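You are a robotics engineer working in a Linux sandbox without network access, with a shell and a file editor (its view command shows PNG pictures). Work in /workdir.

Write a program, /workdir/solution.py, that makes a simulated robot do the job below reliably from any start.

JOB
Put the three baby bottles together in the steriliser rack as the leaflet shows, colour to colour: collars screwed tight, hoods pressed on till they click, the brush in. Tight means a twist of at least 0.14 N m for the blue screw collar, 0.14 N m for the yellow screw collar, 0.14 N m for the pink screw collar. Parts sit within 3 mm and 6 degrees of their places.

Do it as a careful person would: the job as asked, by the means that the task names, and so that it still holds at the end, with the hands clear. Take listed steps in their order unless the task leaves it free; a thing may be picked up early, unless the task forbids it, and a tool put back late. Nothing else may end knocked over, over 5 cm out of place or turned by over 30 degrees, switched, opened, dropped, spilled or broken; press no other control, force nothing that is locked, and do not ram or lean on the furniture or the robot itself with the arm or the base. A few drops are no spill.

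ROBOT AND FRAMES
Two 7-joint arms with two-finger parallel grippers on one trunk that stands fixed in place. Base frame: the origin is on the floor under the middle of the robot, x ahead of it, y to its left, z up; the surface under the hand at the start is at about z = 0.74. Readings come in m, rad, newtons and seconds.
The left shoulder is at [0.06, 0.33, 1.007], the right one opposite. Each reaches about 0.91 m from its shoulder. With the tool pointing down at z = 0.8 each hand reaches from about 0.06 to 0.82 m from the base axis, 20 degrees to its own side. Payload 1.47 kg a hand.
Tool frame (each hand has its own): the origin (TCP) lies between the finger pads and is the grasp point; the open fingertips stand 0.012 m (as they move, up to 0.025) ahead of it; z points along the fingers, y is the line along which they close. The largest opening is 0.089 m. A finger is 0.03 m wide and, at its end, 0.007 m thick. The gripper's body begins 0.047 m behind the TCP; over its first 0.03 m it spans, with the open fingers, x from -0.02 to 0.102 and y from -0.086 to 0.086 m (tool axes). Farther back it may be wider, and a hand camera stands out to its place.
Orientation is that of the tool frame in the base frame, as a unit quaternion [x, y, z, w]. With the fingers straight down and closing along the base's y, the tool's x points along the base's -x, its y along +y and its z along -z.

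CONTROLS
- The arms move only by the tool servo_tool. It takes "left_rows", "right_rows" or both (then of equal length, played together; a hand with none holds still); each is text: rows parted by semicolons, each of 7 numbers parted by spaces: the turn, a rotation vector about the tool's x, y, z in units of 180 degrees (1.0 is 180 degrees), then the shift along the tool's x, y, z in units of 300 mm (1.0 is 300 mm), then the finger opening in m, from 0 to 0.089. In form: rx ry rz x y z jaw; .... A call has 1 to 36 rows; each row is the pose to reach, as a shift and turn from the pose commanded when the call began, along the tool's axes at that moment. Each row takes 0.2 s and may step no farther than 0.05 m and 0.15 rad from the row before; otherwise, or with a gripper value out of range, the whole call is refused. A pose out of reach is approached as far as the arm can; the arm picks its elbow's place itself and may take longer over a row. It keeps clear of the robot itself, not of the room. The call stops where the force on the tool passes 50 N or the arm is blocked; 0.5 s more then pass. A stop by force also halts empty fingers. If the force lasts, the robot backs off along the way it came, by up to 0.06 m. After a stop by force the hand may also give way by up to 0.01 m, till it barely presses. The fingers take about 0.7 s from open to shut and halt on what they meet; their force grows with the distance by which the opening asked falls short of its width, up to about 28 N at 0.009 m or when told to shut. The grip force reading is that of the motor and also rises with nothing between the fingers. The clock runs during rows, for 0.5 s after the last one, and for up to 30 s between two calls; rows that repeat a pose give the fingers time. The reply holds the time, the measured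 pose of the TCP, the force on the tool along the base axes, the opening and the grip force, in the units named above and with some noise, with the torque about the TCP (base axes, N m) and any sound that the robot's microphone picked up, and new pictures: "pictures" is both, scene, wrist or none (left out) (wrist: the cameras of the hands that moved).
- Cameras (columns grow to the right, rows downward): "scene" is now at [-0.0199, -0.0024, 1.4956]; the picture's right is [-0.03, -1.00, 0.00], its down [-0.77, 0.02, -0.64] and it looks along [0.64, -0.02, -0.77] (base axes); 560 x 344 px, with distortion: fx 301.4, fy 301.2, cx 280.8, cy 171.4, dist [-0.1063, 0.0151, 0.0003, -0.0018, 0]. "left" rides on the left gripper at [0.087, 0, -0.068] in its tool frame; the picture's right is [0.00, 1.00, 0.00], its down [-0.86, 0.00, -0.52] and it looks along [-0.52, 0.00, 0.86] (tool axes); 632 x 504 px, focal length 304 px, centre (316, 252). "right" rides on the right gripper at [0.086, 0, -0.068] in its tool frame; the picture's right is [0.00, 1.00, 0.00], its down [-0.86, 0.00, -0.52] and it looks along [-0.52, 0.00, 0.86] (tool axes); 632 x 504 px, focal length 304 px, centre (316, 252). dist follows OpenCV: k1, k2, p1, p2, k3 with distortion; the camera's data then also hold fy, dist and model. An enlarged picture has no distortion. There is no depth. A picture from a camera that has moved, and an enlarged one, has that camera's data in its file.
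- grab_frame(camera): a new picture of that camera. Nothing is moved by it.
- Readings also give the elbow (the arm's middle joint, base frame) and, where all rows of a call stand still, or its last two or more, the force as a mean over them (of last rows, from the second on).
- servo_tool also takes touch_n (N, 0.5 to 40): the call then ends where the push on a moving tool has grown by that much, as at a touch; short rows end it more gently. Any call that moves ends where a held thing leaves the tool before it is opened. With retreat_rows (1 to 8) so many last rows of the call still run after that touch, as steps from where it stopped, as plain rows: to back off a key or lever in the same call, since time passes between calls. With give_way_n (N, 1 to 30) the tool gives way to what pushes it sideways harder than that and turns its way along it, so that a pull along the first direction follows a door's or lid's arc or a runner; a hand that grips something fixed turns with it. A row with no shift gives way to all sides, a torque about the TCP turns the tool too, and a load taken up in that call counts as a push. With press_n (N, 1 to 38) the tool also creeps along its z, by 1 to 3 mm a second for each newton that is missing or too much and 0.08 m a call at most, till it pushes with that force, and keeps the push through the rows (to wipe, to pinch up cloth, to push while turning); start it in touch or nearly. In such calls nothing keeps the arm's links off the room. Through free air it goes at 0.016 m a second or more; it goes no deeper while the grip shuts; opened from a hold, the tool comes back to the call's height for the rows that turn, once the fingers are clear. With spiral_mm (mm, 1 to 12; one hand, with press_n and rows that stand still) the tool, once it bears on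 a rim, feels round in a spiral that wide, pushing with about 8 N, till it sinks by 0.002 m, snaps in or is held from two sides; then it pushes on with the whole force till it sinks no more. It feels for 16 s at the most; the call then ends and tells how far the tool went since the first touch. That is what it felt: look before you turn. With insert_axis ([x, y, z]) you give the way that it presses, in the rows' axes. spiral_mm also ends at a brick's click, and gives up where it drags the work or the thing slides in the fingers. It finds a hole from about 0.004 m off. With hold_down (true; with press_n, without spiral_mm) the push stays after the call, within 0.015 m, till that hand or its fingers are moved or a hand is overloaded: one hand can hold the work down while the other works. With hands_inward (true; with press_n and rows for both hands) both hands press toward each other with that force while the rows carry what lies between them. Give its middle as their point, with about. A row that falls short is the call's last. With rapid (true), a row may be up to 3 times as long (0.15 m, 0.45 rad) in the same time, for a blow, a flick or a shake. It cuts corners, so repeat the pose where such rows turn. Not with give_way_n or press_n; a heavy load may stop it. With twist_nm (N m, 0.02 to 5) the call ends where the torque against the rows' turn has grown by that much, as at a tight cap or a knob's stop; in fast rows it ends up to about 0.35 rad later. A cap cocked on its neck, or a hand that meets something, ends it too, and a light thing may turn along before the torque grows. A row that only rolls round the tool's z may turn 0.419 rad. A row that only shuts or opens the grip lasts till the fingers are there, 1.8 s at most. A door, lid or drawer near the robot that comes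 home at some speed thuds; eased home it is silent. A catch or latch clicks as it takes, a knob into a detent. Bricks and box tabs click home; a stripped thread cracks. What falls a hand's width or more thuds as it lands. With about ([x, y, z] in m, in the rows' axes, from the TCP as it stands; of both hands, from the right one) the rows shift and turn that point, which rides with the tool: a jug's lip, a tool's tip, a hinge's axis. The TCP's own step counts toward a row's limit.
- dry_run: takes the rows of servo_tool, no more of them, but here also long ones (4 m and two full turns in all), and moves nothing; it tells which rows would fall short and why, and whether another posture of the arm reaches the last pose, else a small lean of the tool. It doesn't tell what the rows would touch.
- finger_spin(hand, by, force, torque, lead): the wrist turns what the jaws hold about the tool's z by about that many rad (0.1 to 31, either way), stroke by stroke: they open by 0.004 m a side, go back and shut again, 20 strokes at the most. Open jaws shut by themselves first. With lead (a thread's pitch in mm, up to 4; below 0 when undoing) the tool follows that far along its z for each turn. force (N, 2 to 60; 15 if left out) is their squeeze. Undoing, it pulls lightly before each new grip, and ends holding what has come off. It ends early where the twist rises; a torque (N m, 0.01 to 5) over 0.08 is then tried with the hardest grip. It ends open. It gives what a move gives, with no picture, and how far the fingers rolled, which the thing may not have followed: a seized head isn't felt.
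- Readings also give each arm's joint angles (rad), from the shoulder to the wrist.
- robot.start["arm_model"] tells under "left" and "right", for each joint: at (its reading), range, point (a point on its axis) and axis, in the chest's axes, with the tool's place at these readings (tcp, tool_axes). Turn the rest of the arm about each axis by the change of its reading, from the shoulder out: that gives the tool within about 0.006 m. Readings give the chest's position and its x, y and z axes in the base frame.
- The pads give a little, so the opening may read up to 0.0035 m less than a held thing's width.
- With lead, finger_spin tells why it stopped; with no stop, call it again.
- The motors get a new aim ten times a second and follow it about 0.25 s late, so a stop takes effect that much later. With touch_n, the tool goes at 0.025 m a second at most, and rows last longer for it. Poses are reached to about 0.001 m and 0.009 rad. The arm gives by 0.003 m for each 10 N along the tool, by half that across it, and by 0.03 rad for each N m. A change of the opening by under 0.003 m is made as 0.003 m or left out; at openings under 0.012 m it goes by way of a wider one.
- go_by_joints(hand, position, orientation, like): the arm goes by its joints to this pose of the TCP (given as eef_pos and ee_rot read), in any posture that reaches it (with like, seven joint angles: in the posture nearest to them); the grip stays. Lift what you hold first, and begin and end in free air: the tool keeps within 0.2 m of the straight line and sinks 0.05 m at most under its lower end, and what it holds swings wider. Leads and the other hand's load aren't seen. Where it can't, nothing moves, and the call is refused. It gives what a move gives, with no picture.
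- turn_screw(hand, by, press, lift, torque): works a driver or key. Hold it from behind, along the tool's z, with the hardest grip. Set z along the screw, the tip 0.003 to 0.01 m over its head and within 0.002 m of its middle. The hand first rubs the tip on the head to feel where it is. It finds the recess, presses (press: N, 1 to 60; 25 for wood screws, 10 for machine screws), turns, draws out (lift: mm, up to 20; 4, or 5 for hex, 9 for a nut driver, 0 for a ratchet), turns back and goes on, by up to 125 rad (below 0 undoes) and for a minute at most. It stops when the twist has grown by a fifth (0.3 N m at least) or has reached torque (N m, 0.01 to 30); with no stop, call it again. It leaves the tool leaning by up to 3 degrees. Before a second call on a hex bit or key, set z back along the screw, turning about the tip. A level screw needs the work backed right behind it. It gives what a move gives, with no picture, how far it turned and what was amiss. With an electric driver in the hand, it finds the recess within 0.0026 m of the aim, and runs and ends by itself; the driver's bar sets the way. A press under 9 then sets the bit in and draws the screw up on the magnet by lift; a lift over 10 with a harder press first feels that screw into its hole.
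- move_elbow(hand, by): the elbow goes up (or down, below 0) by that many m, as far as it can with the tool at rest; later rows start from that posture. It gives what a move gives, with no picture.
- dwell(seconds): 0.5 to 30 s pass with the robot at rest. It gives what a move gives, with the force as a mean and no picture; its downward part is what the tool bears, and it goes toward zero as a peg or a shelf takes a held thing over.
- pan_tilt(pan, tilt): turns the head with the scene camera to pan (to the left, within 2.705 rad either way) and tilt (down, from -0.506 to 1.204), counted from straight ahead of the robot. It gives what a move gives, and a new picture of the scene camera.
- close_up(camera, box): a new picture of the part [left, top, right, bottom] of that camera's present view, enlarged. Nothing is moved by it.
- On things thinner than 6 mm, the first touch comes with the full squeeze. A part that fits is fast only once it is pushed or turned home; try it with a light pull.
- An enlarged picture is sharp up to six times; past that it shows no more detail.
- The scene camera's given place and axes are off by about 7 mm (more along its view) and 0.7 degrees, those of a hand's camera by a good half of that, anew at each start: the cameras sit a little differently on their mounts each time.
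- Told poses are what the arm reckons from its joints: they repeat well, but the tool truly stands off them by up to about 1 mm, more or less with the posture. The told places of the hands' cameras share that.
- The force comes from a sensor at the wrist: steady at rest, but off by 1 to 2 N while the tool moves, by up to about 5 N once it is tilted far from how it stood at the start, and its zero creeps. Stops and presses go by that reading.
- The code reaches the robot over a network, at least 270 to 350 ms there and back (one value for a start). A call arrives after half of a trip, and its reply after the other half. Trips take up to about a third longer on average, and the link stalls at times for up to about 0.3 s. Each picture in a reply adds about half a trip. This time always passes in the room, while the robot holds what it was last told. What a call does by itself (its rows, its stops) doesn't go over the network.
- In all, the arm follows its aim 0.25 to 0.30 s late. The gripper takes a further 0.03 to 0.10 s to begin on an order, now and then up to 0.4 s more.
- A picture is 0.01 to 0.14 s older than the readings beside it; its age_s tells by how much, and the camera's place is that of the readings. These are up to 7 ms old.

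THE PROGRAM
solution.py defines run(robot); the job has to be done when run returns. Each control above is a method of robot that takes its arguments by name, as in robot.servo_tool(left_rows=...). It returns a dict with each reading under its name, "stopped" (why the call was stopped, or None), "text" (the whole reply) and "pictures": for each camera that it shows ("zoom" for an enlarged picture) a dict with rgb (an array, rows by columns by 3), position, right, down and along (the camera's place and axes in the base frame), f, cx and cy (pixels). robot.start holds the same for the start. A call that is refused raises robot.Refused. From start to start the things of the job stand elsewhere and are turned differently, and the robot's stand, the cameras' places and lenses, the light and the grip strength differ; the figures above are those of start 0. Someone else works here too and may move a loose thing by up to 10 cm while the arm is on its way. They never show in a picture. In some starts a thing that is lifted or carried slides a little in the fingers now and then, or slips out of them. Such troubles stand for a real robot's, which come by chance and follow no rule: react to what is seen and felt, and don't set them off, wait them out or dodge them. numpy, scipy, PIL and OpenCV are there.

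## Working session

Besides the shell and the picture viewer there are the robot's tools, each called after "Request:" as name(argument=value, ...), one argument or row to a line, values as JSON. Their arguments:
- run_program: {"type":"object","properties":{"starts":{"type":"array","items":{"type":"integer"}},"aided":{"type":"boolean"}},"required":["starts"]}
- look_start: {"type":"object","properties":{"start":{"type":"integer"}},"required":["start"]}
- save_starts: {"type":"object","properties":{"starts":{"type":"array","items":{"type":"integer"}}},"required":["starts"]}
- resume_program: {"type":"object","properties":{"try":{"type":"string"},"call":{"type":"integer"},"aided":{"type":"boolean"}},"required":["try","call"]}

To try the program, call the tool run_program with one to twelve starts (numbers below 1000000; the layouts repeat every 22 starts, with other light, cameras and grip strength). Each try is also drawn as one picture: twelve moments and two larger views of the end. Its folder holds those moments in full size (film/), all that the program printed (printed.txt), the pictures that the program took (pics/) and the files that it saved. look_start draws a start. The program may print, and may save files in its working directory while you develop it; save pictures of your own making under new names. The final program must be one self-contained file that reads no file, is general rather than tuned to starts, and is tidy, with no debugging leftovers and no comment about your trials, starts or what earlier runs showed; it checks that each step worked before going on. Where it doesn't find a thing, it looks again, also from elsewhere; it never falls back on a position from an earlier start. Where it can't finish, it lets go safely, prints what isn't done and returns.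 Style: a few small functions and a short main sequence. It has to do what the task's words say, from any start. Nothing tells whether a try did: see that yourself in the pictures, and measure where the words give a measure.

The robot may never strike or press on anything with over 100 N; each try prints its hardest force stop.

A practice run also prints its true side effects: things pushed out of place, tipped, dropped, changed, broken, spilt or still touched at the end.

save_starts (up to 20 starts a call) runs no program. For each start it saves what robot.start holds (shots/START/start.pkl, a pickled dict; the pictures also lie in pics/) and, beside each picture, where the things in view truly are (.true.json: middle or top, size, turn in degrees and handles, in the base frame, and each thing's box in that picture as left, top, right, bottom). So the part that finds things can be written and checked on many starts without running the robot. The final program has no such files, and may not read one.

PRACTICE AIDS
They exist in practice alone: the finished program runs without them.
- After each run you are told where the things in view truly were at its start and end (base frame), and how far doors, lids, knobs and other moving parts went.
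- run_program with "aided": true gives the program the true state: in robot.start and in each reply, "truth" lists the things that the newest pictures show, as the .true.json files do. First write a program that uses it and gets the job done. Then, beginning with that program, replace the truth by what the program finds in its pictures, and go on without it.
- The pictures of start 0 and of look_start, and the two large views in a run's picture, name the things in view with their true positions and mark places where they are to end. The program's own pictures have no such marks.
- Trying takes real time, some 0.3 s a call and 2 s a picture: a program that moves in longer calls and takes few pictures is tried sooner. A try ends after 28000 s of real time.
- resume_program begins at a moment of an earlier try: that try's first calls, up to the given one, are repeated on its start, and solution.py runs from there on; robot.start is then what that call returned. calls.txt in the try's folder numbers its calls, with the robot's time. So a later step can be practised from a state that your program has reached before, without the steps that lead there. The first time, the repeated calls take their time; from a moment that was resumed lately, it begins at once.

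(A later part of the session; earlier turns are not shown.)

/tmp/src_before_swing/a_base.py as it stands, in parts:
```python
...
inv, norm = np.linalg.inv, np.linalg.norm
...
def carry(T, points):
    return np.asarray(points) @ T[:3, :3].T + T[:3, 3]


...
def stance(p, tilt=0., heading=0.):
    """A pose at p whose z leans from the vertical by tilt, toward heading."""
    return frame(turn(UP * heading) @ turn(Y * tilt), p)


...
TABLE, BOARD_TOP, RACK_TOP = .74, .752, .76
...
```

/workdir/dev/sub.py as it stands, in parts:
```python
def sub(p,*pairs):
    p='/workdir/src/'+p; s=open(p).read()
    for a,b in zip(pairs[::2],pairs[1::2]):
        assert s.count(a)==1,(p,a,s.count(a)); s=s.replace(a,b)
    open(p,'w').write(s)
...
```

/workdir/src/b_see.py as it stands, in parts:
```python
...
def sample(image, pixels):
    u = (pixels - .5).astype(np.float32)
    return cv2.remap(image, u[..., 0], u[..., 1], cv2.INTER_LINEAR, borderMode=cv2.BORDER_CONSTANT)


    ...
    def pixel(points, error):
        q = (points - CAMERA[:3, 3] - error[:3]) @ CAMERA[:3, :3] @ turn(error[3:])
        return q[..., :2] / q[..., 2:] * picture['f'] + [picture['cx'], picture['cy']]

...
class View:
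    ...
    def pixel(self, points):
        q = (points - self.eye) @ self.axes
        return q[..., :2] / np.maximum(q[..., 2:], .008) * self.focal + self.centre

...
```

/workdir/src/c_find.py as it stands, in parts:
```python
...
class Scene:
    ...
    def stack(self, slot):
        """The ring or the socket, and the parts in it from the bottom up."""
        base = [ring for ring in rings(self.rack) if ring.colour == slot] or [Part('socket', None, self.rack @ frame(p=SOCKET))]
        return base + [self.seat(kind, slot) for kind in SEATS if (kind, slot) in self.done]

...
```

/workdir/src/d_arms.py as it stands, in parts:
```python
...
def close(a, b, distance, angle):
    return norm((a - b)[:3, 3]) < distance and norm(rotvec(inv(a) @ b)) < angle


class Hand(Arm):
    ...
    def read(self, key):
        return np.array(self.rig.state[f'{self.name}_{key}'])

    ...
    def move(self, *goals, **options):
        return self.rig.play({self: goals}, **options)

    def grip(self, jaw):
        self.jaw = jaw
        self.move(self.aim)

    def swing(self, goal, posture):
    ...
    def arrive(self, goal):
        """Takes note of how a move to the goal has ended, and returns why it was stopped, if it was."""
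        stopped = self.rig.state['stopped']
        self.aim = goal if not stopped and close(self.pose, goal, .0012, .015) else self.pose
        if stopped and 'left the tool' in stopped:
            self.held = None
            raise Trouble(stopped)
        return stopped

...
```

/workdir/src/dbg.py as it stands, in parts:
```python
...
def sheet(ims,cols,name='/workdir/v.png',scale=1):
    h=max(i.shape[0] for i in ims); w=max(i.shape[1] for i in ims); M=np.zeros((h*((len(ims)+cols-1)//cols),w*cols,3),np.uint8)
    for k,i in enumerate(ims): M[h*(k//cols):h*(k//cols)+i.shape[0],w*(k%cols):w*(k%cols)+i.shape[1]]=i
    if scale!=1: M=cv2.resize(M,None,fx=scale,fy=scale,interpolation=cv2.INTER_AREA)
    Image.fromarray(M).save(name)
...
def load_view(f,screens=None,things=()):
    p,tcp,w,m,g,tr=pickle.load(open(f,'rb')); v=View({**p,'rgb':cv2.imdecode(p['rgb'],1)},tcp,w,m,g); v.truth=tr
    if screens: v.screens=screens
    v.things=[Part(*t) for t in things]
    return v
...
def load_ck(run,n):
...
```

```bash
cd /workdir && cat dev/sub.py | head -20; src/py <<'E'
exec(open('/workdir/dev/sub.py').read())
sub('d_arms.py', """        self.jaw = jaw
        self.move(self.aim)
""", """        self.jaw, aim = jaw, self.aim
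        self.move(aim)
        self.aim = aim
""", '''        """Takes note of how a move to the goal has ended, and returns why it was stopped, if it was."""
        stopped = self.rig.state['stopped']
        self.aim = goal if not stopped and close(self.pose, goal, .0012, .015) else self.pose
''', '''        """Takes note of how a move to the goal has ended, and returns why it was stopped, if it was.

        A hand that is shut on something fixed gives way to it, but is still commanded to the goal.
        """
        stopped, braced = self.rig.state['stopped'], self.engaged and not self.jaw and not self.held
        self.aim = goal if not stopped and (braced or close(self.pose, goal, .0012, .015)) else self.pose
''')
E
cat src/dbg.py | head -80
```

```text
def sub(p,*pairs):
    p='/workdir/src/'+p; s=open(p).read()
    for a,b in zip(pairs[::2],pairs[1::2]):
        assert s.count(a)==1,(p,a,s.count(a)); s=s.replace(a,b)
    open(p,'w').write(s)
def swap(p,first,last,new):
    """replace from the text first up to (not including) the text last"""
    p='/workdir/src/'+p; s=open(p).read(); assert s.count(first)==1,(first,s.count(first)); a=s.index(first); b=s.index(last,a+1) if last else len(s)
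    open(p,'w').write(s[:a]+new+s[b:])
import json,pickle,time
from PIL import Image
np.set_printoptions(precision=4, suppress=True, linewidth=200)
def start(s): return pickle.load(open(f'/workdir/shots/{s}/start.pkl','rb'))
def calib(st): return {h:(find_mount(st['pictures'][h],st[h+'_grip_width']),white_balance(st['pictures'][h]['rgb'])) for h in('left','right')}
def load_log(run):
    st=start(run.split('start')[1]); C=calib(st); V={}
    for p in pickle.load(open(f'/workdir/runs/{run}/log.pkl','rb')):
        h=p['hand']; s=p['state']
        if h!='scene': V[p['name']]=View(p,s[h+'_eef_pos'],s[h+'_grip_width'],*C[h]); V[p['name']].state=s
    for h in C: V['s'+h[0]]=View(st['pictures'][h],st[h+'_eef_pos'],st[h+'_grip_width'],*C[h])
    return V
def truth(s):
    th={}
    for c in ('scene','left','right'):
        for t in json.load(open(f'/workdir/shots/{s%22}/pics/000_{c}.true.json'))['things']: th[(t['name'],tuple(t['centre']))]=t
    return list(th.values())
KIND={'bottle':'bottle','collar':'collar','hood':'hood','tube':'vent','teat':'teat','brush':'brush','rack':'rack'}
def kc(t):
    w=t['name'].split(); k=KIND.get(w[-1],'other')
    return k,(w[0] if k in('bottle','collar','hood') else 'orange' if k=='teat' else 'teal')
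def draw(view,items,k=1,gamma=0.8,crop=None):
    im=(255*np.clip(view.rgb,0,1)**gamma).astype(np.uint8); im=cv2.resize(im,None,fx=k,fy=k,interpolation=cv2.INTER_CUBIC)
    for e in edges(items,[view],.002):
        for u,f,m in zip(view.pixel(e.points),e.found,e.miss): cv2.circle(im,tuple(((u*k-.5)*16).astype(int)),16,(255,255,255) if f and abs(m)<max(1/e.scale,.0007) else (255,0,0),-1,cv2.LINE_AA,4)
    if crop:
        c=(view.pixel(items[0].middle)*k).astype(int); im=np.pad(im,((crop,crop),(crop,crop),(0,0))); c=np.clip(c,0,view.size*k); im=im[c[1]:c[1]+2*crop,c[0]:c[0]+2*crop]
    return im
def sheet(ims,cols,name='/workdir/v.png',scale=1):
    h=max(i.shape[0] for i in ims); w=max(i.shape[1] for i in ims); M=np.zeros((h*((len(ims)+cols-1)//cols),w*cols,3),np.uint8)
    for k,i in enumerate(ims): M[h*(k//cols):h*(k//cols)+i.shape[0],w*(k%cols):w*(k%cols)+i.shape[1]]=i
    if scale!=1: M=cv2.resize(M,None,fx=scale,fy=scale,interpolation=cv2.INTER_AREA)
    Image.fromarray(M).save(name)
SURVEYS=[0,1,2,3,5,10,12,13,15,18,19,21]
class FakeRobot:
    def __init__(s,n): s.start=start(n)
def load_scene(s):
    sc=Scene(); sc.board,sc.rack,sc.leaflet,L=pickle.load(open(f'/workdir/dev/scene{s}.pkl','rb')); sc.loose=[Part(*p) for p in L]; return sc
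def wtxt(sc,w,part):
    r=room(sc,w.tool[None],sweep(w.grasp.width,GAP),surroundings(sc,sc.things(part)[1]))[0]
    return f"{np.degrees(np.pi-lean(w.tool)):.0f}/{r*1000:.0f}"
def upto(s,job):
    sc=load_scene(s); rig=Rig(FakeRobot(s))
    for h in rig.hands: h.rest[1,3]=np.clip(sc.board[1,3]+.41*h.side,-.52,.52)
    for h in rig.hands: rig.state[h.name+'_joint angles']=h.posture(h.rest)
    for j in JOBS[:JOBS.index(job)]: sc.done.add(j)
    gone={k for k,_ in JOBS if all(j in sc.done for j in JOBS if j[0]==k)}
    sc.loose=[p for p in sc.loose if p.kind not in gone]; return sc,rig
def why(sc,hand,part,G,beside=None):
    own,rest=sc.things(part)
    if beside is None: beside=hand.other.body(hand.other.rest,hand.other.posture(hand.other.rest),WIDE)+[0,0,0,.04]
    obs=np.vstack([surroundings(sc,rest),beside])
    for g in G:
        tools=np.array([spun(part.pose,a)@g.pose for a in SPINS]); B=sweep(g.width,GAP)
        r=room(sc,tools,B,obs); gr=room(sc,tools,B,obs[:0]); o=clearance(tools,B,cloud(own)); q,ok=hand.solve(tools); ok=ok<np.inf; q2,ok2=hand.approach(np.array([hover(t) for t in tools]),q); ok2&=strain(q2)<np.inf; jump=np.abs(q2-q).max(1)>.8; ac=elbow_room(sc,hand,q,obs)>0; ac2=elbow_room(sc,hand,q2,obs)>0
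        txt=''.join('_' if gr[i]<.001 else 'x' if r[i]<.001 else 'o' if o[i]<-.001 else 't' if np.pi-lean(tools[i])>TILT else 'r' if not ok[i] else 'h' if not ok2[i] else 'j' if jump[i] else 'a' if not ac[i] else 'A' if not ac2[i] else str(min(9,int(r[i]*1000))) for i in range(24))
        if set(txt)!={'_'}: print(hand.name[0],f'{g.width*1000:.0f} h{g.pose[2,3]*1000:.0f} {180-np.degrees(lean(g.pose)):4.0f} {"top" if g.pose[2,0]>=0 else "bot"}',txt)
def load_view(f,screens=None,things=()):
    p,tcp,w,m,g,tr=pickle.load(open(f,'rb')); v=View({**p,'rgb':cv2.imdecode(p['rgb'],1)},tcp,w,m,g); v.truth=tr
    if screens: v.screens=screens
    v.things=[Part(*t) for t in things]
    return v
def load_fit(run,n):
    P,V,doubt,about,motion,score=pickle.load(open(f'/workdir/runs/{run}/v/fit{n:03d}.pkl','rb'))
    return [Part(*p) for p in P],[load_view(*v) for v in V],doubt,about,motion,score
def show_fits(run,ns,cols=4,scale=.6):
    ims=[]
    for n in ns:
        P,V,doubt,about,motion,score=load_fit(run,n); im=draw(V[-1],[p.at(motion@p.pose) for p in P])
        cv2.putText(im,f'{n} {P[0].name} {score:.2f}',(5,28),0,1,(0,0,0),4); cv2.putText(im,f'{n} {P[0].name} {score:.2f}',(5,28),0,1,(255,255,0),2); ims.append(im)
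    sheet(ims,cols,scale=scale)
def load_ck(run,n):
    c=pickle.load(open(f'/workdir/runs/{run}/ck_{n:04d}.pkl','rb')); sc=Scene(); sc.board,sc.rack,sc.leaflet,sc.done,L=c['scene']; sc.loose=[Part(*p) for p in L]
    class R: start=c['start']
    rig=Rig(R); rig.state=dict(rig.state)
    for h,d in zip(rig.hands,c['hands']):
        h.rest[1,3]=np.clip(sc.board[1,3]+.41*h.side,-.52,.52); h.__dict__.update(d); rig.state[h.name+'_joint angles']=h.posture(h.aim)
        rig.state[h.name+'_eef_pos']=h.aim[:3,3]; rig.state[h.name+'_ee_rot']=Rotation.from_matrix(h.aim[:3,:3]).as_quat()
    return sc,rig
```

```bash
cd /workdir && src/build dev "MOST=8" && src/py <<'E'
import glob
ims=[]
for run in sorted(glob.glob('/workdir/runs/045_*'))[:8]:
    name=run.split('/')[-1]
    sc,rig=load_ck(name,5)
    mid=sc.leaflet.mean(0)
    V=[load_view(f) for f in sorted(glob.glob(run+'/v/000[1-5]_*.pkl'))]
    slope=sc.board@stance([.18,0,TABLE-BOARD_TOP],np.radians(30))
    y0=carry(inv(slope),mid)[1]
    z,y=np.meshgrid(np.arange(.30,0,-.0011),np.arange(y0+.21,y0-.21,-.0011),indexing='ij')
    P=carry(slope,np.stack([0*y,y,z],-1))
    v=max(V,key=lambda v:sample(v.open,v.pixel(P)).mean())
    ims.append((255*np.clip(sample(v.rgb,v.pixel(P)),0,1)).astype(np.uint8))
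sheet(ims,4)
E
```

```text
1576 lines
```

View /workdir/v.png

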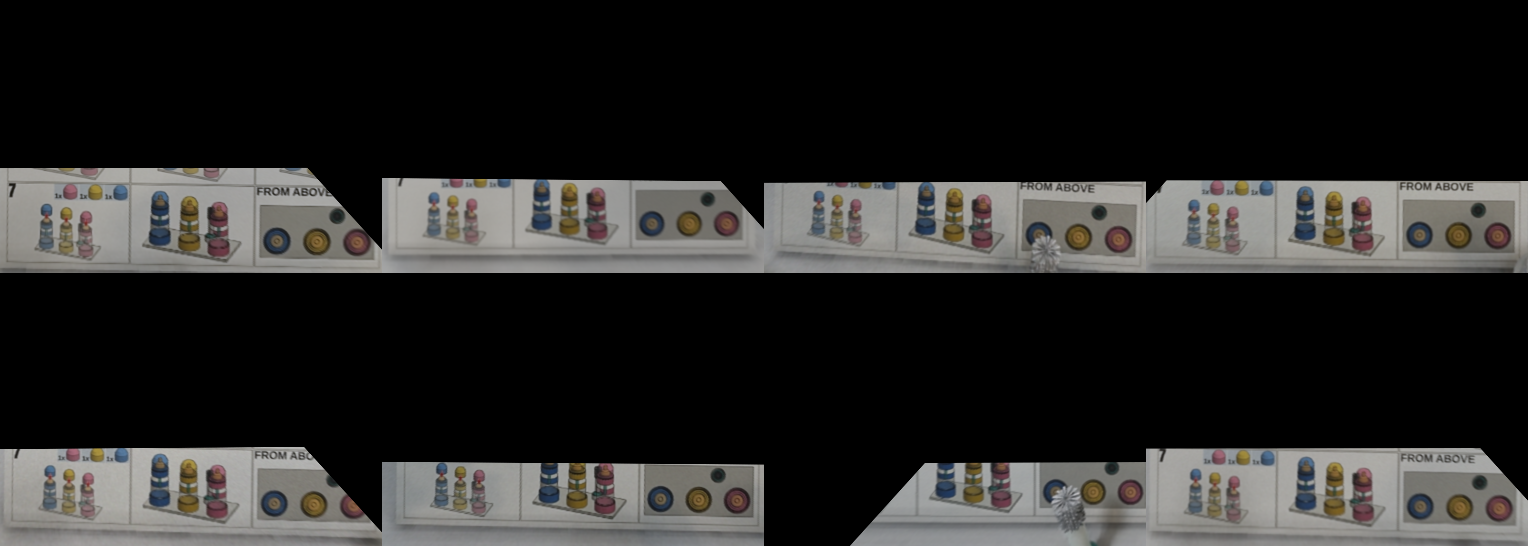

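Request:
run_program(
  starts=[28,29,31,33,36,38,39,42,43,34,44,40],
  aided=true,
)

```text
start 28: the program ran to its end; ended at 1313 s after 426 calls; force stops 0; side effects: none; picture: runs/046_start28/film.png
truly, at the start (base frame, m): blue baby bottle middle [0.729, -0.141, 0.808], turned -111.0 degrees; vent tube middle [0.524, 0.413, 0.777], turned 41.0 degrees; rubber teat middle [0.724, 0.287, 0.773], turned 9.0 degrees; yellow baby bottle middle [0.603, 0.389, 0.808], turned 117.0 degrees; vent tube middle [0.663, 0.06, 0.766], turned 3.0 degrees; rubber teat middle [0.442, 0.307, 0.767], turned 174.0 degrees; pink baby bottle middle [0.699, -0.358, 0.808], turned 15.0 degrees; vent tube middle [0.655, 0.305, 0.766], turned 16.0 degrees; rubber teat middle [0.439, -0.044, 0.767], turned -108.0 degrees; teat brush middle [0.723, -0.077, 0.808], turned 90.0 degrees; blue screw collar middle [0.473, -0.343, 0.766], turned 76.0 degrees; blue bottle hood middle [0.649, 0.213, 0.773], turned 84.0 degrees; yellow screw collar middle [0.513, -0.221, 0.766], turned -36.0 degrees; yellow bottle hood middle [0.59, -0.31, 0.773], turned -149.0 degrees; pink screw collar middle [0.6, -0.407, 0.764], turned -161.0 degrees; pink bottle hood middle [0.733, 0.391, 0.773], turned 30.0 degrees
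truly, at the end (base frame, m): blue baby bottle middle [0.544, 0.099, 0.816], turned -81.0 degrees; yellow baby bottle middle [0.544, 0.004, 0.816], turned 68.0 degrees; pink baby bottle middle [0.544, -0.09, 0.816], turned 44.0 degrees; teat brush middle [0.605, -0.043, 0.816], turned 63.0 degrees; blue screw collar middle [0.544, 0.099, 0.874], turned 118.0 degrees; blue bottle hood middle [0.544, 0.099, 0.904], turned 85.0 degrees; yellow screw collar middle [0.544, 0.004, 0.874], turned -9.0 degrees; yellow bottle hood middle [0.544, 0.004, 0.904], turned -106.0 degrees; pink screw collar middle [0.544, -0.09, 0.874], turned -71.0 degrees; pink bottle hood middle [0.544, -0.09, 0.904], turned -45.0 degrees
('vent', 'yellow'): the part does not sit in its place
Not done: nothing
real 1928 s, sim 1313.0 s

start 29: the program ran to its end; ended at 1360 s after 433 calls; force stops 0; side effects: none; picture: runs/046_start29/film.png
truly, at the start (base frame, m): blue baby bottle middle [0.727, -0.112, 0.808], turned -14.0 degrees; vent tube middle [0.706, 0.464, 0.766], turned 96.0 degrees; rubber teat middle [0.491, 0.338, 0.773], turned -165.0 degrees; yellow baby bottle middle [0.693, 0.088, 0.808], turned 15.0 degrees; vent tube middle [0.642, 0.311, 0.766], turned 127.0 degrees; rubber teat middle [0.569, 0.275, 0.773], turned 83.0 degrees; pink baby bottle middle [0.697, -0.246, 0.808], turned 79.0 degrees; vent tube middle [0.451, 0.074, 0.777], turned -28.0 degrees; rubber teat middle [0.681, 0.381, 0.773], turned 15.0 degrees; teat brush middle [0.723, 0.023, 0.808], turned 90.0 degrees; blue screw collar middle [0.469, -0.133, 0.766], turned 142.0 degrees; blue bottle hood middle [0.759, 0.384, 0.773], turned 32.0 degrees; yellow screw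 collar middle [0.516, -0.263, 0.766], turned 84.0 degrees; yellow bottle hood middle [0.609, -0.294, 0.773], turned 117.0 degrees; pink screw collar middle [0.608, -0.092, 0.766], turned 90.0 degrees; pink bottle hood middle [0.442, 0.19, 0.769], turned -2.0 degrees
truly, at the end (base frame, m): blue baby bottle middle [0.545, 0.197, 0.816], turned 18.0 degrees; yellow baby bottle middle [0.545, 0.102, 0.816], turned -10.0 degrees; pink baby bottle middle [0.546, 0.007, 0.816], turned 103.0 degrees; vent tube middle [0.545, 0.103, 0.851], turned -47.0 degrees; teat brush middle [0.608, 0.056, 0.816], turned 101.0 degrees; blue screw collar middle [0.545, 0.197, 0.874], turned 175.0 degrees; blue bottle hood middle [0.545, 0.197, 0.904], turned 15.0 degrees; yellow screw collar middle [0.545, 0.102, 0.874], turned 111.0 degrees; yellow bottle hood middle [0.545, 0.102, 0.904], turned 170.0 degrees; pink screw collar middle [0.546, 0.007, 0.874], turned 106.0 degrees; pink bottle hood middle [0.546, 0.007, 0.904], turned -74.0 degrees
('screwing', 'blue'): the pink hood had to be moved first
('hood', 'blue'): the blue hood is not where it was
Not done: nothing
real 1907 s, sim 1359.6 s

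start 31: the program ran to its end; ended at 1187 s after 402 calls; force stops 0; side effects: none; picture: runs/046_start31/film.png
truly, at the start (base frame, m): blue baby bottle middle [0.702, -0.22, 0.808], turned 27.0 degrees; vent tube middle [0.742, 0.43, 0.766], turned -78.0 degrees; rubber teat middle [0.615, 0.418, 0.773], turned 111.0 degrees; yellow baby bottle middle [0.712, 0.285, 0.808], turned 86.0 degrees; vent tube middle [0.57, 0.564, 0.777], turned 3.0 degrees; pink baby bottle middle [0.752, -0.133, 0.808], turned -166.0 degrees; vent tube middle [0.696, 0.354, 0.766], turned -107.0 degrees; rubber teat middle [0.461, 0.19, 0.773], turned -21.0 degrees; teat brush middle [0.708, 0.035, 0.808], turned 20.0 degrees; blue screw collar middle [0.464, -0.113, 0.766], turned -123.0 degrees; blue bottle hood middle [0.739, 0.185, 0.773], turned 24.0 degrees; yellow screw collar middle [0.476, -0.217, 0.766], turned 50.0 degrees; yellow bottle hood middle [0.623, -0.122, 0.773], turned 90.0 degrees; pink screw collar middle [0.589, -0.217, 0.766], turned -52.0 degrees; pink bottle hood middle [0.649, 0.536, 0.773], turned 139.0 degrees; steriliser rack middle [0.565, 0.153, 0.77], turned -90.0 degrees
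truly, at the end (base frame, m): blue baby bottle middle [0.544, 0.248, 0.816], turned 75.0 degrees; yellow baby bottle middle [0.544, 0.154, 0.816], turned 52.0 degrees; vent tube middle [0.543, 0.153, 0.851], turned -65.0 degrees; pink baby bottle middle [0.544, 0.059, 0.816], turned -144.0 degrees; teat brush middle [0.606, 0.107, 0.816], turned 35.0 degrees; blue screw collar middle [0.544, 0.248, 0.874], turned -88.0 degrees; blue bottle hood middle [0.544, 0.248, 0.904], turned 37.0 degrees; yellow screw collar middle [0.544, 0.154, 0.874], turned 118.0 degrees; yellow bottle hood middle [0.544, 0.154, 0.904], turned 122.0 degrees; pink screw collar middle [0.544, 0.059, 0.874], turned -29.0 degrees; pink bottle hood middle [0.544, 0.059, 0.904], turned 113.0 degrees
Not done: nothing
real 1693 s, sim 1186.7 s

start 33: the program ran to its end; ended at 1321 s after 434 calls; force stops 0; side effects: none; picture: runs/046_start33/film.png
truly, at the start (base frame, m): blue baby bottle middle [0.723, -0.037, 0.808], turned -90.0 degrees; vent tube middle [0.723, 0.533, 0.766], turned -88.0 degrees; rubber teat middle [0.585, 0.409, 0.773], turned -18.0 degrees; yellow baby bottle middle [0.729, 0.285, 0.808], turned -34.0 degrees; vent tube middle [0.471, 0.567, 0.777], turned 41.0 degrees; rubber teat middle [0.776, 0.403, 0.773], turned -104.0 degrees; pink baby bottle middle [0.744, -0.119, 0.808], turned -81.0 degrees; vent tube middle [0.447, 0.217, 0.777], turned 118.0 degrees; rubber teat middle [0.442, 0.378, 0.767], turned 26.0 degrees; teat brush middle [0.722, 0.047, 0.808], turned -6.0 degrees; blue screw collar middle [0.506, -0.056, 0.766], turned -152.0 degrees; blue bottle hood middle [0.684, 0.175, 0.773], turned -13.0 degrees; yellow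 screw collar middle [0.516, -0.223, 0.766], turned 46.0 degrees; yellow bottle hood middle [0.634, -0.243, 0.773], turned 42.0 degrees; pink screw collar middle [0.618, -0.035, 0.766], turned 84.0 degrees; pink bottle hood middle [0.698, 0.428, 0.773], turned -22.0 degrees
truly, at the end (base frame, m): blue baby bottle middle [0.545, 0.248, 0.816], turned -73.0 degrees; yellow baby bottle middle [0.546, 0.152, 0.816], turned -61.0 degrees; vent tube middle [0.546, 0.153, 0.851], turned -19.0 degrees; pink baby bottle middle [0.546, 0.058, 0.816], turned -98.0 degrees; teat brush middle [0.608, 0.106, 0.816], turned 9.0 degrees; blue screw collar middle [0.545, 0.248, 0.874], turned -133.0 degrees; blue bottle hood middle [0.545, 0.248, 0.904], turned 2.0 degrees; yellow screw collar middle [0.546, 0.152, 0.874], turned 94.0 degrees; yellow bottle hood middle [0.546, 0.152, 0.904], turned 105.0 degrees; pink screw collar middle [0.546, 0.058, 0.874], turned 85.0 degrees; pink bottle hood middle [0.546, 0.058, 0.904], turned -59.0 degrees
('vent', 'pink'): the part does not sit in its place
('collar', 'blue'): the blue collar is not where it was
Not done: nothing
real 1905 s, sim 1321.1 s

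start 36: the program ran to its end; ended at 1399 s after 453 calls; force stops 0; side effects: none; picture: runs/046_start36/film.png
truly, at the start (base frame, m): blue baby bottle middle [0.721, -0.022, 0.808], turned -168.0 degrees; vent tube middle [0.608, 0.419, 0.766], turned 98.0 degrees; rubber teat middle [0.794, 0.489, 0.767], turned -91.0 degrees; yellow baby bottle middle [0.684, 0.519, 0.808], turned 34.0 degrees; vent tube middle [0.562, 0.567, 0.777], turned 59.0 degrees; rubber teat middle [0.439, 0.22, 0.767], turned 156.0 degrees; pink baby bottle middle [0.746, -0.226, 0.808], turned 136.0 degrees; vent tube middle [0.453, 0.306, 0.777], turned 79.0 degrees; rubber teat middle [0.748, 0.207, 0.773], turned -175.0 degrees; teat brush middle [0.74, -0.116, 0.808], turned -40.0 degrees; blue screw collar middle [0.446, -0.044, 0.763], turned 43.0 degrees; blue bottle hood middle [0.478, 0.42, 0.773], turned -7.0 degrees; yellow screw collar middle [0.577, -0.198, 0.766], turned -35.0 degrees; yellow bottle hood middle [0.623, -0.122, 0.773], turned 90.0 degrees; pink screw collar middle [0.581, -0.041, 0.766], turned 30.0 degrees; pink bottle hood middle [0.72, 0.403, 0.773], turned -101.0 degrees
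truly, at the end (base frame, m): blue baby bottle middle [0.544, 0.246, 0.816], turned -148.0 degrees; yellow baby bottle middle [0.544, 0.151, 0.816], turned -10.0 degrees; vent tube middle [0.545, 0.151, 0.851], turned 2.0 degrees; pink baby bottle middle [0.544, 0.056, 0.816], turned 145.0 degrees; teat brush middle [0.606, 0.105, 0.816], turned -8.0 degrees; blue screw collar middle [0.544, 0.246, 0.874], turned 79.0 degrees; blue bottle hood middle [0.544, 0.246, 0.904], turned -22.0 degrees; yellow screw collar middle [0.544, 0.151, 0.874], turned 6.0 degrees; yellow bottle hood middle [0.544, 0.151, 0.904], turned 123.0 degrees; pink screw collar middle [0.544, 0.056, 0.874], turned 41.0 degrees; pink bottle hood middle [0.544, 0.056, 0.904], turned -123.0 degrees
('teat', 'blue'): the part does not sit in its place
('vent', 'blue'): the teat had to be moved first
Not done: nothing
real 1907 s, sim 1398.4 s

start 38: the program ran to its end; ended at 1444 s after 468 calls; force stops 0; side effects: none; picture: runs/046_start38/film.png
truly, at the start (base frame, m): blue baby bottle middle [0.679, -0.261, 0.808], turned -127.0 degrees; vent tube middle [0.462, 0.422, 0.759], turned -127.0 degrees; rubber teat middle [0.592, 0.438, 0.773], turned -128.0 degrees; yellow baby bottle middle [0.748, 0.242, 0.808], turned 94.0 degrees; vent tube middle [0.607, 0.25, 0.766], turned 170.0 degrees; rubber teat middle [0.798, 0.401, 0.767], turned -66.0 degrees; pink baby bottle middle [0.677, -0.027, 0.808], turned 100.0 degrees; vent tube middle [0.719, 0.146, 0.766], turned 65.0 degrees; rubber teat middle [0.538, 0.272, 0.773], turned -1.0 degrees; teat brush middle [0.75, -0.31, 0.808], turned -150.0 degrees; blue screw collar middle [0.544, -0.264,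 0.766], turned -97.0 degrees; blue bottle hood middle [0.66, 0.403, 0.773], turned 7.0 degrees; yellow screw collar middle [0.611, -0.159, 0.766], turned -137.0 degrees; yellow bottle hood middle [0.446, 0.062, 0.77], turned 135.0 degrees; pink screw collar middle [0.446, -0.127, 0.763], turned -22.0 degrees; pink bottle hood middle [0.674, 0.332, 0.773], turned -73.0 degrees
truly, at the end (base frame, m): blue baby bottle middle [0.545, 0.149, 0.816], turned -86.0 degrees; vent tube middle [0.544, 0.149, 0.851], turned 94.0 degrees; yellow baby bottle middle [0.544, 0.054, 0.816], turned 64.0 degrees; pink baby bottle middle [0.544, -0.041, 0.816], turned 95.0 degrees; teat brush middle [0.606, 0.007, 0.816], turned -110.0 degrees; blue screw collar middle [0.545, 0.149, 0.874], turned -65.0 degrees; blue bottle hood middle [0.545, 0.149, 0.904], turned -9.0 degrees; yellow screw collar middle [0.544, 0.054, 0.874], turned -125.0 degrees; yellow bottle hood middle [0.544, 0.054, 0.904], turned 150.0 degrees; pink screw collar middle [0.544, -0.041, 0.874], turned 49.0 degrees; pink bottle hood middle [0.544, -0.041, 0.904], turned -87.0 degrees
('vent', 'pink'): the part does not sit in its place
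('teat', 'blue'): the fingers missed the teat
('screwing', 'yellow'): the yellow hood had to be moved first
('hood', 'blue'): the blue hood is not where it was
Not done: nothing
real 1970 s, sim 1443.6 s

start 39: the program ran to its end; ended at 1243 s after 421 calls; force stops 0; side effects: none; picture: runs/046_start39/film.png
truly, at the start (base frame, m): blue baby bottle middle [0.769, -0.265, 0.808], turned -141.0 degrees; vent tube middle [0.482, 0.514, 0.777], turned -157.0 degrees; rubber teat middle [0.731, 0.494, 0.773], turned 48.0 degrees; yellow baby bottle middle [0.723, 0.293, 0.808], turned -90.0 degrees; vent tube middle [0.606, 0.495, 0.761], turned -6.0 degrees; rubber teat middle [0.549, 0.279, 0.773], turned -54.0 degrees; pink baby bottle middle [0.757, -0.159, 0.808], turned 1.0 degrees; vent tube middle [0.667, 0.283, 0.766], turned -106.0 degrees; rubber teat middle [0.44, 0.303, 0.767], turned 136.0 degrees; teat brush middle [0.687, 0.015, 0.808], turned -85.0 degrees; blue screw collar middle [0.623, -0.187, 0.766], turned 38.0 degrees; blue bottle hood middle [0.613, 0.331, 0.773], turned -144.0 degrees; yellow screw collar middle [0.483, -0.307, 0.764], turned 7.0 degrees; yellow bottle hood middle [0.563, -0.089, 0.773], turned -139.0 degrees; pink screw collar middle [0.446, -0.025, 0.763], turned -111.0 degrees; pink bottle hood middle [0.675, 0.375, 0.773], turned 104.0 degrees
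truly, at the end (base frame, m): blue baby bottle middle [0.545, 0.199, 0.816], turned -103.0 degrees; yellow baby bottle middle [0.545, 0.104, 0.816], turned -127.0 degrees; pink baby bottle middle [0.544, 0.008, 0.816], turned 16.0 degrees; teat brush middle [0.607, 0.056, 0.816], turned -75.0 degrees; blue screw collar middle [0.545, 0.199, 0.874], turned 39.0 degrees; blue bottle hood middle [0.545, 0.199, 0.904], turned -153.0 degrees; yellow screw collar middle [0.545, 0.104, 0.874], turned 116.0 degrees; yellow bottle hood middle [0.545, 0.104, 0.904], turned -111.0 degrees; pink screw collar middle [0.544, 0.008, 0.874], turned -65.0 degrees; pink bottle hood middle [0.544, 0.008, 0.904], turned 80.0 degrees
('vent', 'yellow'): the vent is not where it was
Not done: nothing
real 1818 s, sim 1242.4 s

start 42: the program ran to its end; ended at 1197 s after 404 calls; force stops 0; side effects: none; picture: runs/046_start42/film.png
truly, at the start (base frame, m): blue baby bottle middle [0.694, -0.04, 0.808], turned 155.0 degrees; vent tube middle [0.714, 0.415, 0.766], turned -167.0 degrees; rubber teat middle [0.797, 0.381, 0.767], turned -90.0 degrees; yellow baby bottle middle [0.69, 0.274, 0.808], turned -8.0 degrees; vent tube middle [0.639, 0.406, 0.766], turned -104.0 degrees; rubber teat middle [0.47, 0.23, 0.773], turned 158.0 degrees; pink baby bottle middle [0.647, -0.163, 0.808], turned -111.0 degrees; vent tube middle [0.425, -0.022, 0.754], turned -114.0 degrees; rubber teat middle [0.523, 0.468, 0.768], turned 163.0 degrees; teat brush middle [0.771, -0.322, 0.808], turned -13.0 degrees; blue screw collar middle [0.501, -0.238, 0.766], turned -74.0 degrees; blue bottle hood middle [0.69, 0.181, 0.773], turned 166.0 degrees; yellow screw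 collar middle [0.547, -0.36, 0.763], turned -170.0 degrees; yellow bottle hood middle [0.689, 0.043, 0.773], turned -166.0 degrees; pink screw collar middle [0.493, -0.135, 0.766], turned -33.0 degrees; pink bottle hood middle [0.545, 0.238, 0.773], turned 143.0 degrees
truly, at the end (base frame, m): blue baby bottle middle [0.545, 0.148, 0.816], turned 168.0 degrees; yellow baby bottle middle [0.545, 0.053, 0.816], turned -43.0 degrees; pink baby bottle middle [0.545, -0.042, 0.816], turned -107.0 degrees; vent tube middle [0.544, 0.148, 0.851], turned -114.0 degrees; teat brush middle [0.607, 0.006, 0.816], turned 28.0 degrees; blue screw collar middle [0.545, 0.148, 0.874], turned -50.0 degrees; blue bottle hood middle [0.545, 0.148, 0.904], turned 169.0 degrees; yellow screw collar middle [0.545, 0.053, 0.874], turned -86.0 degrees; yellow bottle hood middle [0.545, 0.053, 0.904], turned 172.0 degrees; pink screw collar middle [0.545, -0.042, 0.874], turned -19.0 degrees; pink bottle hood middle [0.545, -0.042, 0.904], turned 159.0 degrees
Not done: nothing
real 1821 s, sim 1196.8 s

start 43: the program ran to its end; ended at 1223 s after 404 calls; force stops 0; side effects: none; picture: runs/046_start43/film.png
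truly, at the start (base frame, m): blue baby bottle middle [0.686, -0.207, 0.808], turned -104.0 degrees; vent tube middle [0.693, 0.313, 0.766], turned 9.0 degrees; rubber teat middle [0.453, 0.359, 0.767], turned 17.0 degrees; yellow baby bottle middle [0.719, 0.102, 0.808], turned -123.0 degrees; vent tube middle [0.467, 0.244, 0.759], turned -87.0 degrees; rubber teat middle [0.681, 0.238, 0.773], turned 49.0 degrees; pink baby bottle middle [0.743, -0.366, 0.808], turned -103.0 degrees; vent tube middle [0.425, 0.097, 0.758], turned 122.0 degrees; rubber teat middle [0.573, 0.168, 0.773], turned 67.0 degrees; teat brush middle [0.757, -0.136, 0.808], turned 28.0 degrees; blue screw collar middle [0.497, -0.323, 0.766], turned 13.0 degrees; blue bottle hood middle [0.768, 0.323, 0.773], turned 141.0 degrees; yellow screw collar middle [0.485, -0.428, 0.766], turned 25.0 degrees; yellow bottle hood middle [0.615, -0.433, 0.773], turned -102.0 degrees; pink screw collar middle [0.705, -0.028, 0.766], turned -40.0 degrees; pink bottle hood middle [0.776, 0.236, 0.773], turned -163.0 degrees
truly, at the end (base frame, m): blue baby bottle middle [0.544, 0.049, 0.816], turned -85.0 degrees; yellow baby bottle middle [0.544, -0.047, 0.816], turned -157.0 degrees; pink baby bottle middle [0.544, -0.141, 0.816], turned -80.0 degrees; teat brush middle [0.606, -0.094, 0.816], turned 39.0 degrees; blue screw collar middle [0.544, 0.049, 0.874], turned 56.0 degrees; blue bottle hood middle [0.544, 0.049, 0.904], turned 117.0 degrees; yellow screw collar middle [0.544, -0.047, 0.874], turned 76.0 degrees; yellow bottle hood middle [0.544, -0.047, 0.904], turned -52.0 degrees; pink screw collar middle [0.544, -0.141, 0.874], turned -32.0 degrees; pink bottle hood middle [0.544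, -0.141, 0.904], turned 172.0 degrees
Not done: nothing
real 1826 s, sim 1222.6 s

start 34: the program ran to its end; ended at 1321 s after 448 calls; force stops 0; side effects: none; picture: runs/046_start34/film.png
truly, at the start (base frame, m): blue baby bottle middle [0.658, -0.278, 0.808], turned -125.0 degrees; vent tube middle [0.462, 0.312, 0.766], turned 172.0 degrees; rubber teat middle [0.606, 0.263, 0.773], turned -84.0 degrees; yellow baby bottle middle [0.704, -0.017, 0.808], turned 179.0 degrees; vent tube middle [0.471, 0.155, 0.766], turned -6.0 degrees; rubber teat middle [0.753, 0.052, 0.773], turned 13.0 degrees; pink baby bottle middle [0.736, -0.431, 0.808], turned -49.0 degrees; vent tube middle [0.749, 0.314, 0.766], turned -162.0 degrees; rubber teat middle [0.6, 0.396, 0.752], turned 177.0 degrees; teat brush middle [0.675, -0.204, 0.808], turned 165.0 degrees; blue screw collar middle [0.622, -0.391, 0.766], turned -101.0 degrees; blue bottle hood middle [0.586, 0.166, 0.773], turned -85.0 degrees; yellow screw collar middle [0.444, -0.228, 0.762], turned 168.0 degrees; yellow bottle hood middle [0.466, -0.441, 0.77], turned -106.0 degrees; pink screw collar middle [0.45, -0.311, 0.764], turned 142.0 degrees; pink bottle hood middle [0.739, 0.187, 0.773], turned -151.0 degrees
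truly, at the end (base frame, m): blue baby bottle middle [0.545, 0.048, 0.816], turned -98.0 degrees; yellow baby bottle middle [0.545, -0.047, 0.816], turned 157.0 degrees; pink baby bottle middle [0.545, -0.142, 0.816], turned -13.0 degrees; teat brush middle [0.606, -0.094, 0.816], turned 174.0 degrees; blue screw collar middle [0.545, 0.048, 0.874], turned -52.0 degrees; blue bottle hood middle [0.545, 0.048, 0.904], turned -92.0 degrees; yellow screw collar middle [0.545, -0.047, 0.874], turned -115.0 degrees; yellow bottle hood middle [0.545, -0.047, 0.904], turned -48.0 degrees; pink screw collar middle [0.545, -0.142, 0.874], turned -142.0 degrees; pink bottle hood middle [0.545, -0.142, 0.904], turned -173.0 degrees
('teat', 'pink'): stopped in row 4 (left hand): the held thing left the tool; the commanded pose is now the measured one
('teat', 'blue'): the part does not sit in its place
Not done: nothing
real 1898 s, sim 1320.8 s

start 44: the program ran to its end; ended at 891 s after 228 calls; force stops 0; side effects: none; picture: runs/046_start44/film.png
truly, at the start (base frame, m): blue baby bottle middle [0.625, -0.441, 0.768], turned 180.0 degrees; vent tube middle [0.739, 0.248, 0.766], turned 45.0 degrees; rubber teat middle [0.577, 0.398, 0.773], turned -179.0 degrees; yellow baby bottle middle [0.667, 0.245, 0.808], turned 89.0 degrees; vent tube middle [0.448, 0.022, 0.777], turned -136.0 degrees; rubber teat middle [0.655, 0.392, 0.773], turned 11.0 degrees; pink baby bottle middle [0.757, -0.279, 0.808], turned -118.0 degrees; vent tube middle [0.782, 0.475, 0.754], turned -56.0 degrees; rubber teat middle [0.464, 0.316, 0.773], turned 25.0 degrees; teat brush middle [0.643, -0.157, 0.808], turned -163.0 degrees; blue screw collar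 middle [0.462, -0.157, 0.766], turned 25.0 degrees; blue bottle hood middle [0.679, 0.161, 0.773], turned -109.0 degrees; yellow screw collar middle [0.493, -0.361, 0.762], turned 17.0 degrees; yellow bottle hood middle [0.602, -0.222, 0.773], turned 67.0 degrees; pink screw collar middle [0.448, -0.265, 0.764], turned 138.0 degrees; pink bottle hood middle [0.552, 0.326, 0.773], turned -2.0 degrees
truly, at the end (base frame, m): blue baby bottle middle [0.545, 0.147, 0.816], turned -109.0 degrees; vent tube middle [0.544, -0.043, 0.851], turned 109.0 degrees; rubber teat middle [0.577, 0.398, 0.773], turned -179.0 degrees; yellow baby bottle middle [0.544, 0.052, 0.816], turned 73.0 degrees; vent tube middle [0.544, 0.052, 0.851], turned -148.0 degrees; rubber teat middle [0.655, 0.392, 0.773], turned 11.0 degrees; pink baby bottle middle [0.544, -0.043, 0.816], turned -85.0 degrees; vent tube middle [0.589, 0.227, 0.783], turned 148.0 degrees; rubber teat middle [0.464, 0.316, 0.773], turned 25.0 degrees; teat brush middle [0.606, 0.005, 0.816], turned -138.0 degrees; blue screw collar middle [0.462, -0.157, 0.766], turned 25.0 degrees; blue bottle hood middle [0.679, 0.161, 0.773], turned -109.0 degrees; yellow screw collar middle [0.493, -0.361, 0.762], turned 17.0 degrees; yellow bottle hood middle [0.602, -0.222, 0.773], turned 67.0 degrees; pink screw collar middle [0.448, -0.265, 0.764], turned 138.0 degrees; pink bottle hood middle [0.552, 0.326, 0.773], turned -2.0 degrees
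('vent', 'yellow'): the vent is not where it was
('vent', 'pink'): the part does not sit in its place
('vent', 'blue'): the vent is not where it was
('vent', 'blue'): the part does not sit in its place
('bottle', 'blue'): the blue bottle had to be moved first
('vent', 'blue'): there is no way to handle the vent
('vent', 'blue'): there is no way to handle the vent
('vent', 'blue'): there is no way to handle the vent
Not done: vent (blue), teat (yellow), teat (pink), teat (blue), collar (yellow), collar (pink), collar (blue), screwing (yellow), screwing (pink), screwing (blue), hood (yellow), hood (pink), hood (blue), pressing (yellow), pressing (pink), pressing (blue)
real 1280 s, sim 890.5 s

start 40: the program ran to its end; ended at 1395 s after 460 calls; force stops 0; side effects: none; picture: runs/046_start40/film.png
truly, at the start (base frame, m): blue baby bottle middle [0.806, -0.121, 0.796], turned 121.0 degrees; vent tube middle [0.652, 0.395, 0.766], turned -90.0 degrees; rubber teat middle [0.705, 0.545, 0.773], turned 156.0 degrees; yellow baby bottle middle [0.361, 0.284, 0.768], turned 84.0 degrees; vent tube middle [0.637, 0.326, 0.766], turned -94.0 degrees; rubber teat middle [0.74, 0.353, 0.773], turned -119.0 degrees; pink baby bottle middle [0.683, -0.217, 0.808], turned -74.0 degrees; vent tube middle [0.517, 0.568, 0.76], turned -7.0 degrees; rubber teat middle [0.461, 0.118, 0.773], turned 106.0 degrees; teat brush middle [0.732, -0.039, 0.808], turned -119.0 degrees; blue screw collar middle [0.492, -0.091, 0.766], turned -168.0 degrees; blue bottle hood middle [0.644, 0.477, 0.773], turned 168.0 degrees; yellow screw collar middle [0.626, -0.123, 0.766], turned 65.0 degrees; yellow bottle hood middle [0.608, -0.233, 0.773], turned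 5.0 degrees; pink screw collar middle [0.718, 0.168, 0.766], turned 142.0 degrees; pink bottle hood middle [0.559, 0.356, 0.773], turned -51.0 degrees
truly, at the end (base frame, m): blue baby bottle middle [0.547, 0.251, 0.816], turned 153.0 degrees; yellow baby bottle middle [0.547, 0.157, 0.816], turned -135.0 degrees; vent tube middle [0.547, 0.156, 0.851], turned 137.0 degrees; pink baby bottle middle [0.547, 0.061, 0.816], turned -32.0 degrees; teat brush middle [0.609, 0.109, 0.816], turned -104.0 degrees; blue screw collar middle [0.547, 0.251, 0.874], turned -126.0 degrees; blue bottle hood middle [0.547, 0.251, 0.904], turned 153.0 degrees; yellow screw collar middle [0.547, 0.157, 0.874], turned 91.0 degrees; yellow bottle hood middle [0.547, 0.157, 0.904], turned 28.0 degrees; pink screw collar middle [0.547, 0.061, 0.874], turned 137.0 degrees; pink bottle hood middle [0.547, 0.061, 0.904], turned -89.0 degrees
('vent', 'yellow'): the part does not sit in its place
('vent', 'pink'): the vent is not where it was
('vent', 'yellow'): the part does not sit in its place
Not done: nothing
real 1993 s, sim 1394.7 s
```

```bash
cd /workdir && ./sm 046; ls runs/045_start12/film | head -20
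```

```text
--- runs/046_start28 refused 0 offposture 0 OOR 0
#81 TROUBLE the part does not sit in its place
Not done: nothing
real 1928 s, sim 1313.0 s
--- runs/046_start29 refused 1 offposture 0 OOR 0
#300 TROUBLE the pink hood had to be moved first
#384 TROUBLE the blue hood is not where it was
Not done: nothing
real 1907 s, sim 1359.6 s
--- runs/046_start31 refused 0 offposture 0 OOR 0
Not done: nothing
real 1693 s, sim 1186.7 s
--- runs/046_start33 refused 0 offposture 0 OOR 0
#95 TROUBLE the part does not sit in its place
#204 TROUBLE the blue collar is not where it was
Not done: nothing
real 1905 s, sim 1321.1 s
--- runs/046_start34 refused 0 offposture 0 OOR 0
#133 TROUBLE stopped in row 4 (left hand): the held thing left the tool; the commanded pose is now the measured one
#156 TROUBLE the part does not sit in its place
Not done: nothing
real 1898 s, sim 1320.8 s
--- runs/046_start36 refused 0 offposture 0 OOR 0
#154 TROUBLE the part does not sit in its place
#172 TROUBLE the teat had to be moved first
Not done: nothing
real 1907 s, sim 1398.4 s
--- runs/046_start38 refused 0 offposture 0 OOR 3
#98 TROUBLE the part does not sit in its place
#168 TROUBLE the fingers missed the teat
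#247 TROUBLE the yellow hood had to be moved first
#420 TROUBLE the blue hood is not where it was
Not done: nothing
real 1970 s, sim 1443.6 s
--- runs/046_start39 refused 0 offposture 0 OOR 0
#69 TROUBLE the vent is not where it was
Not done: nothing
real 1818 s, sim 1242.4 s
--- runs/046_start40 refused 1 offposture 0 OOR 0
#92 TROUBLE the part does not sit in its place
#101 TROUBLE the vent is not where it was
#137 TROUBLE the part does not sit in its place
Not done: nothing
real 1993 s, sim 1394.7 s
--- runs/046_start42 refused 0 offposture 0 OOR 0
Not done: nothing
real 1821 s, sim 1196.8 s
--- runs/046_start43 refused 0 offposture 0 OOR 0
Not done: nothing
real 1826 s, sim 1222.6 s
--- runs/046_start44 refused 1 offposture 0 OOR 1
#71 TROUBLE the vent is not where it was
#92 TROUBLE the part does not sit in its place
#101 TROUBLE the vent is not where it was
#155 TROUBLE the part does not sit in its place
#174 TROUBLE the blue bottle had to be moved first
#212 TROUBLE there is no way to handle the vent
#218 TROUBLE there is no way to handle the vent
#225 TROUBLE there is no way to handle the vent
Not done: vent (blue), teat (yellow), teat (pink), teat (blue), collar (yellow), collar (pink), collar (blue), screwing (yellow), screwing (pink), screwing (blue), hood (yellow), hood (pink), hood (blue), pressing (yellow), pressing (pink), pressing (blue)
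real 1280 s, sim 890.5 s
00_0s.png
01_70s.png
02_98s.png
03_148s.png
04_229s.png
05_331s.png
06_415s.png
07_580s.png
08_803s.png
09_1042s.png
10_1160s.png
11_1354s.png
```

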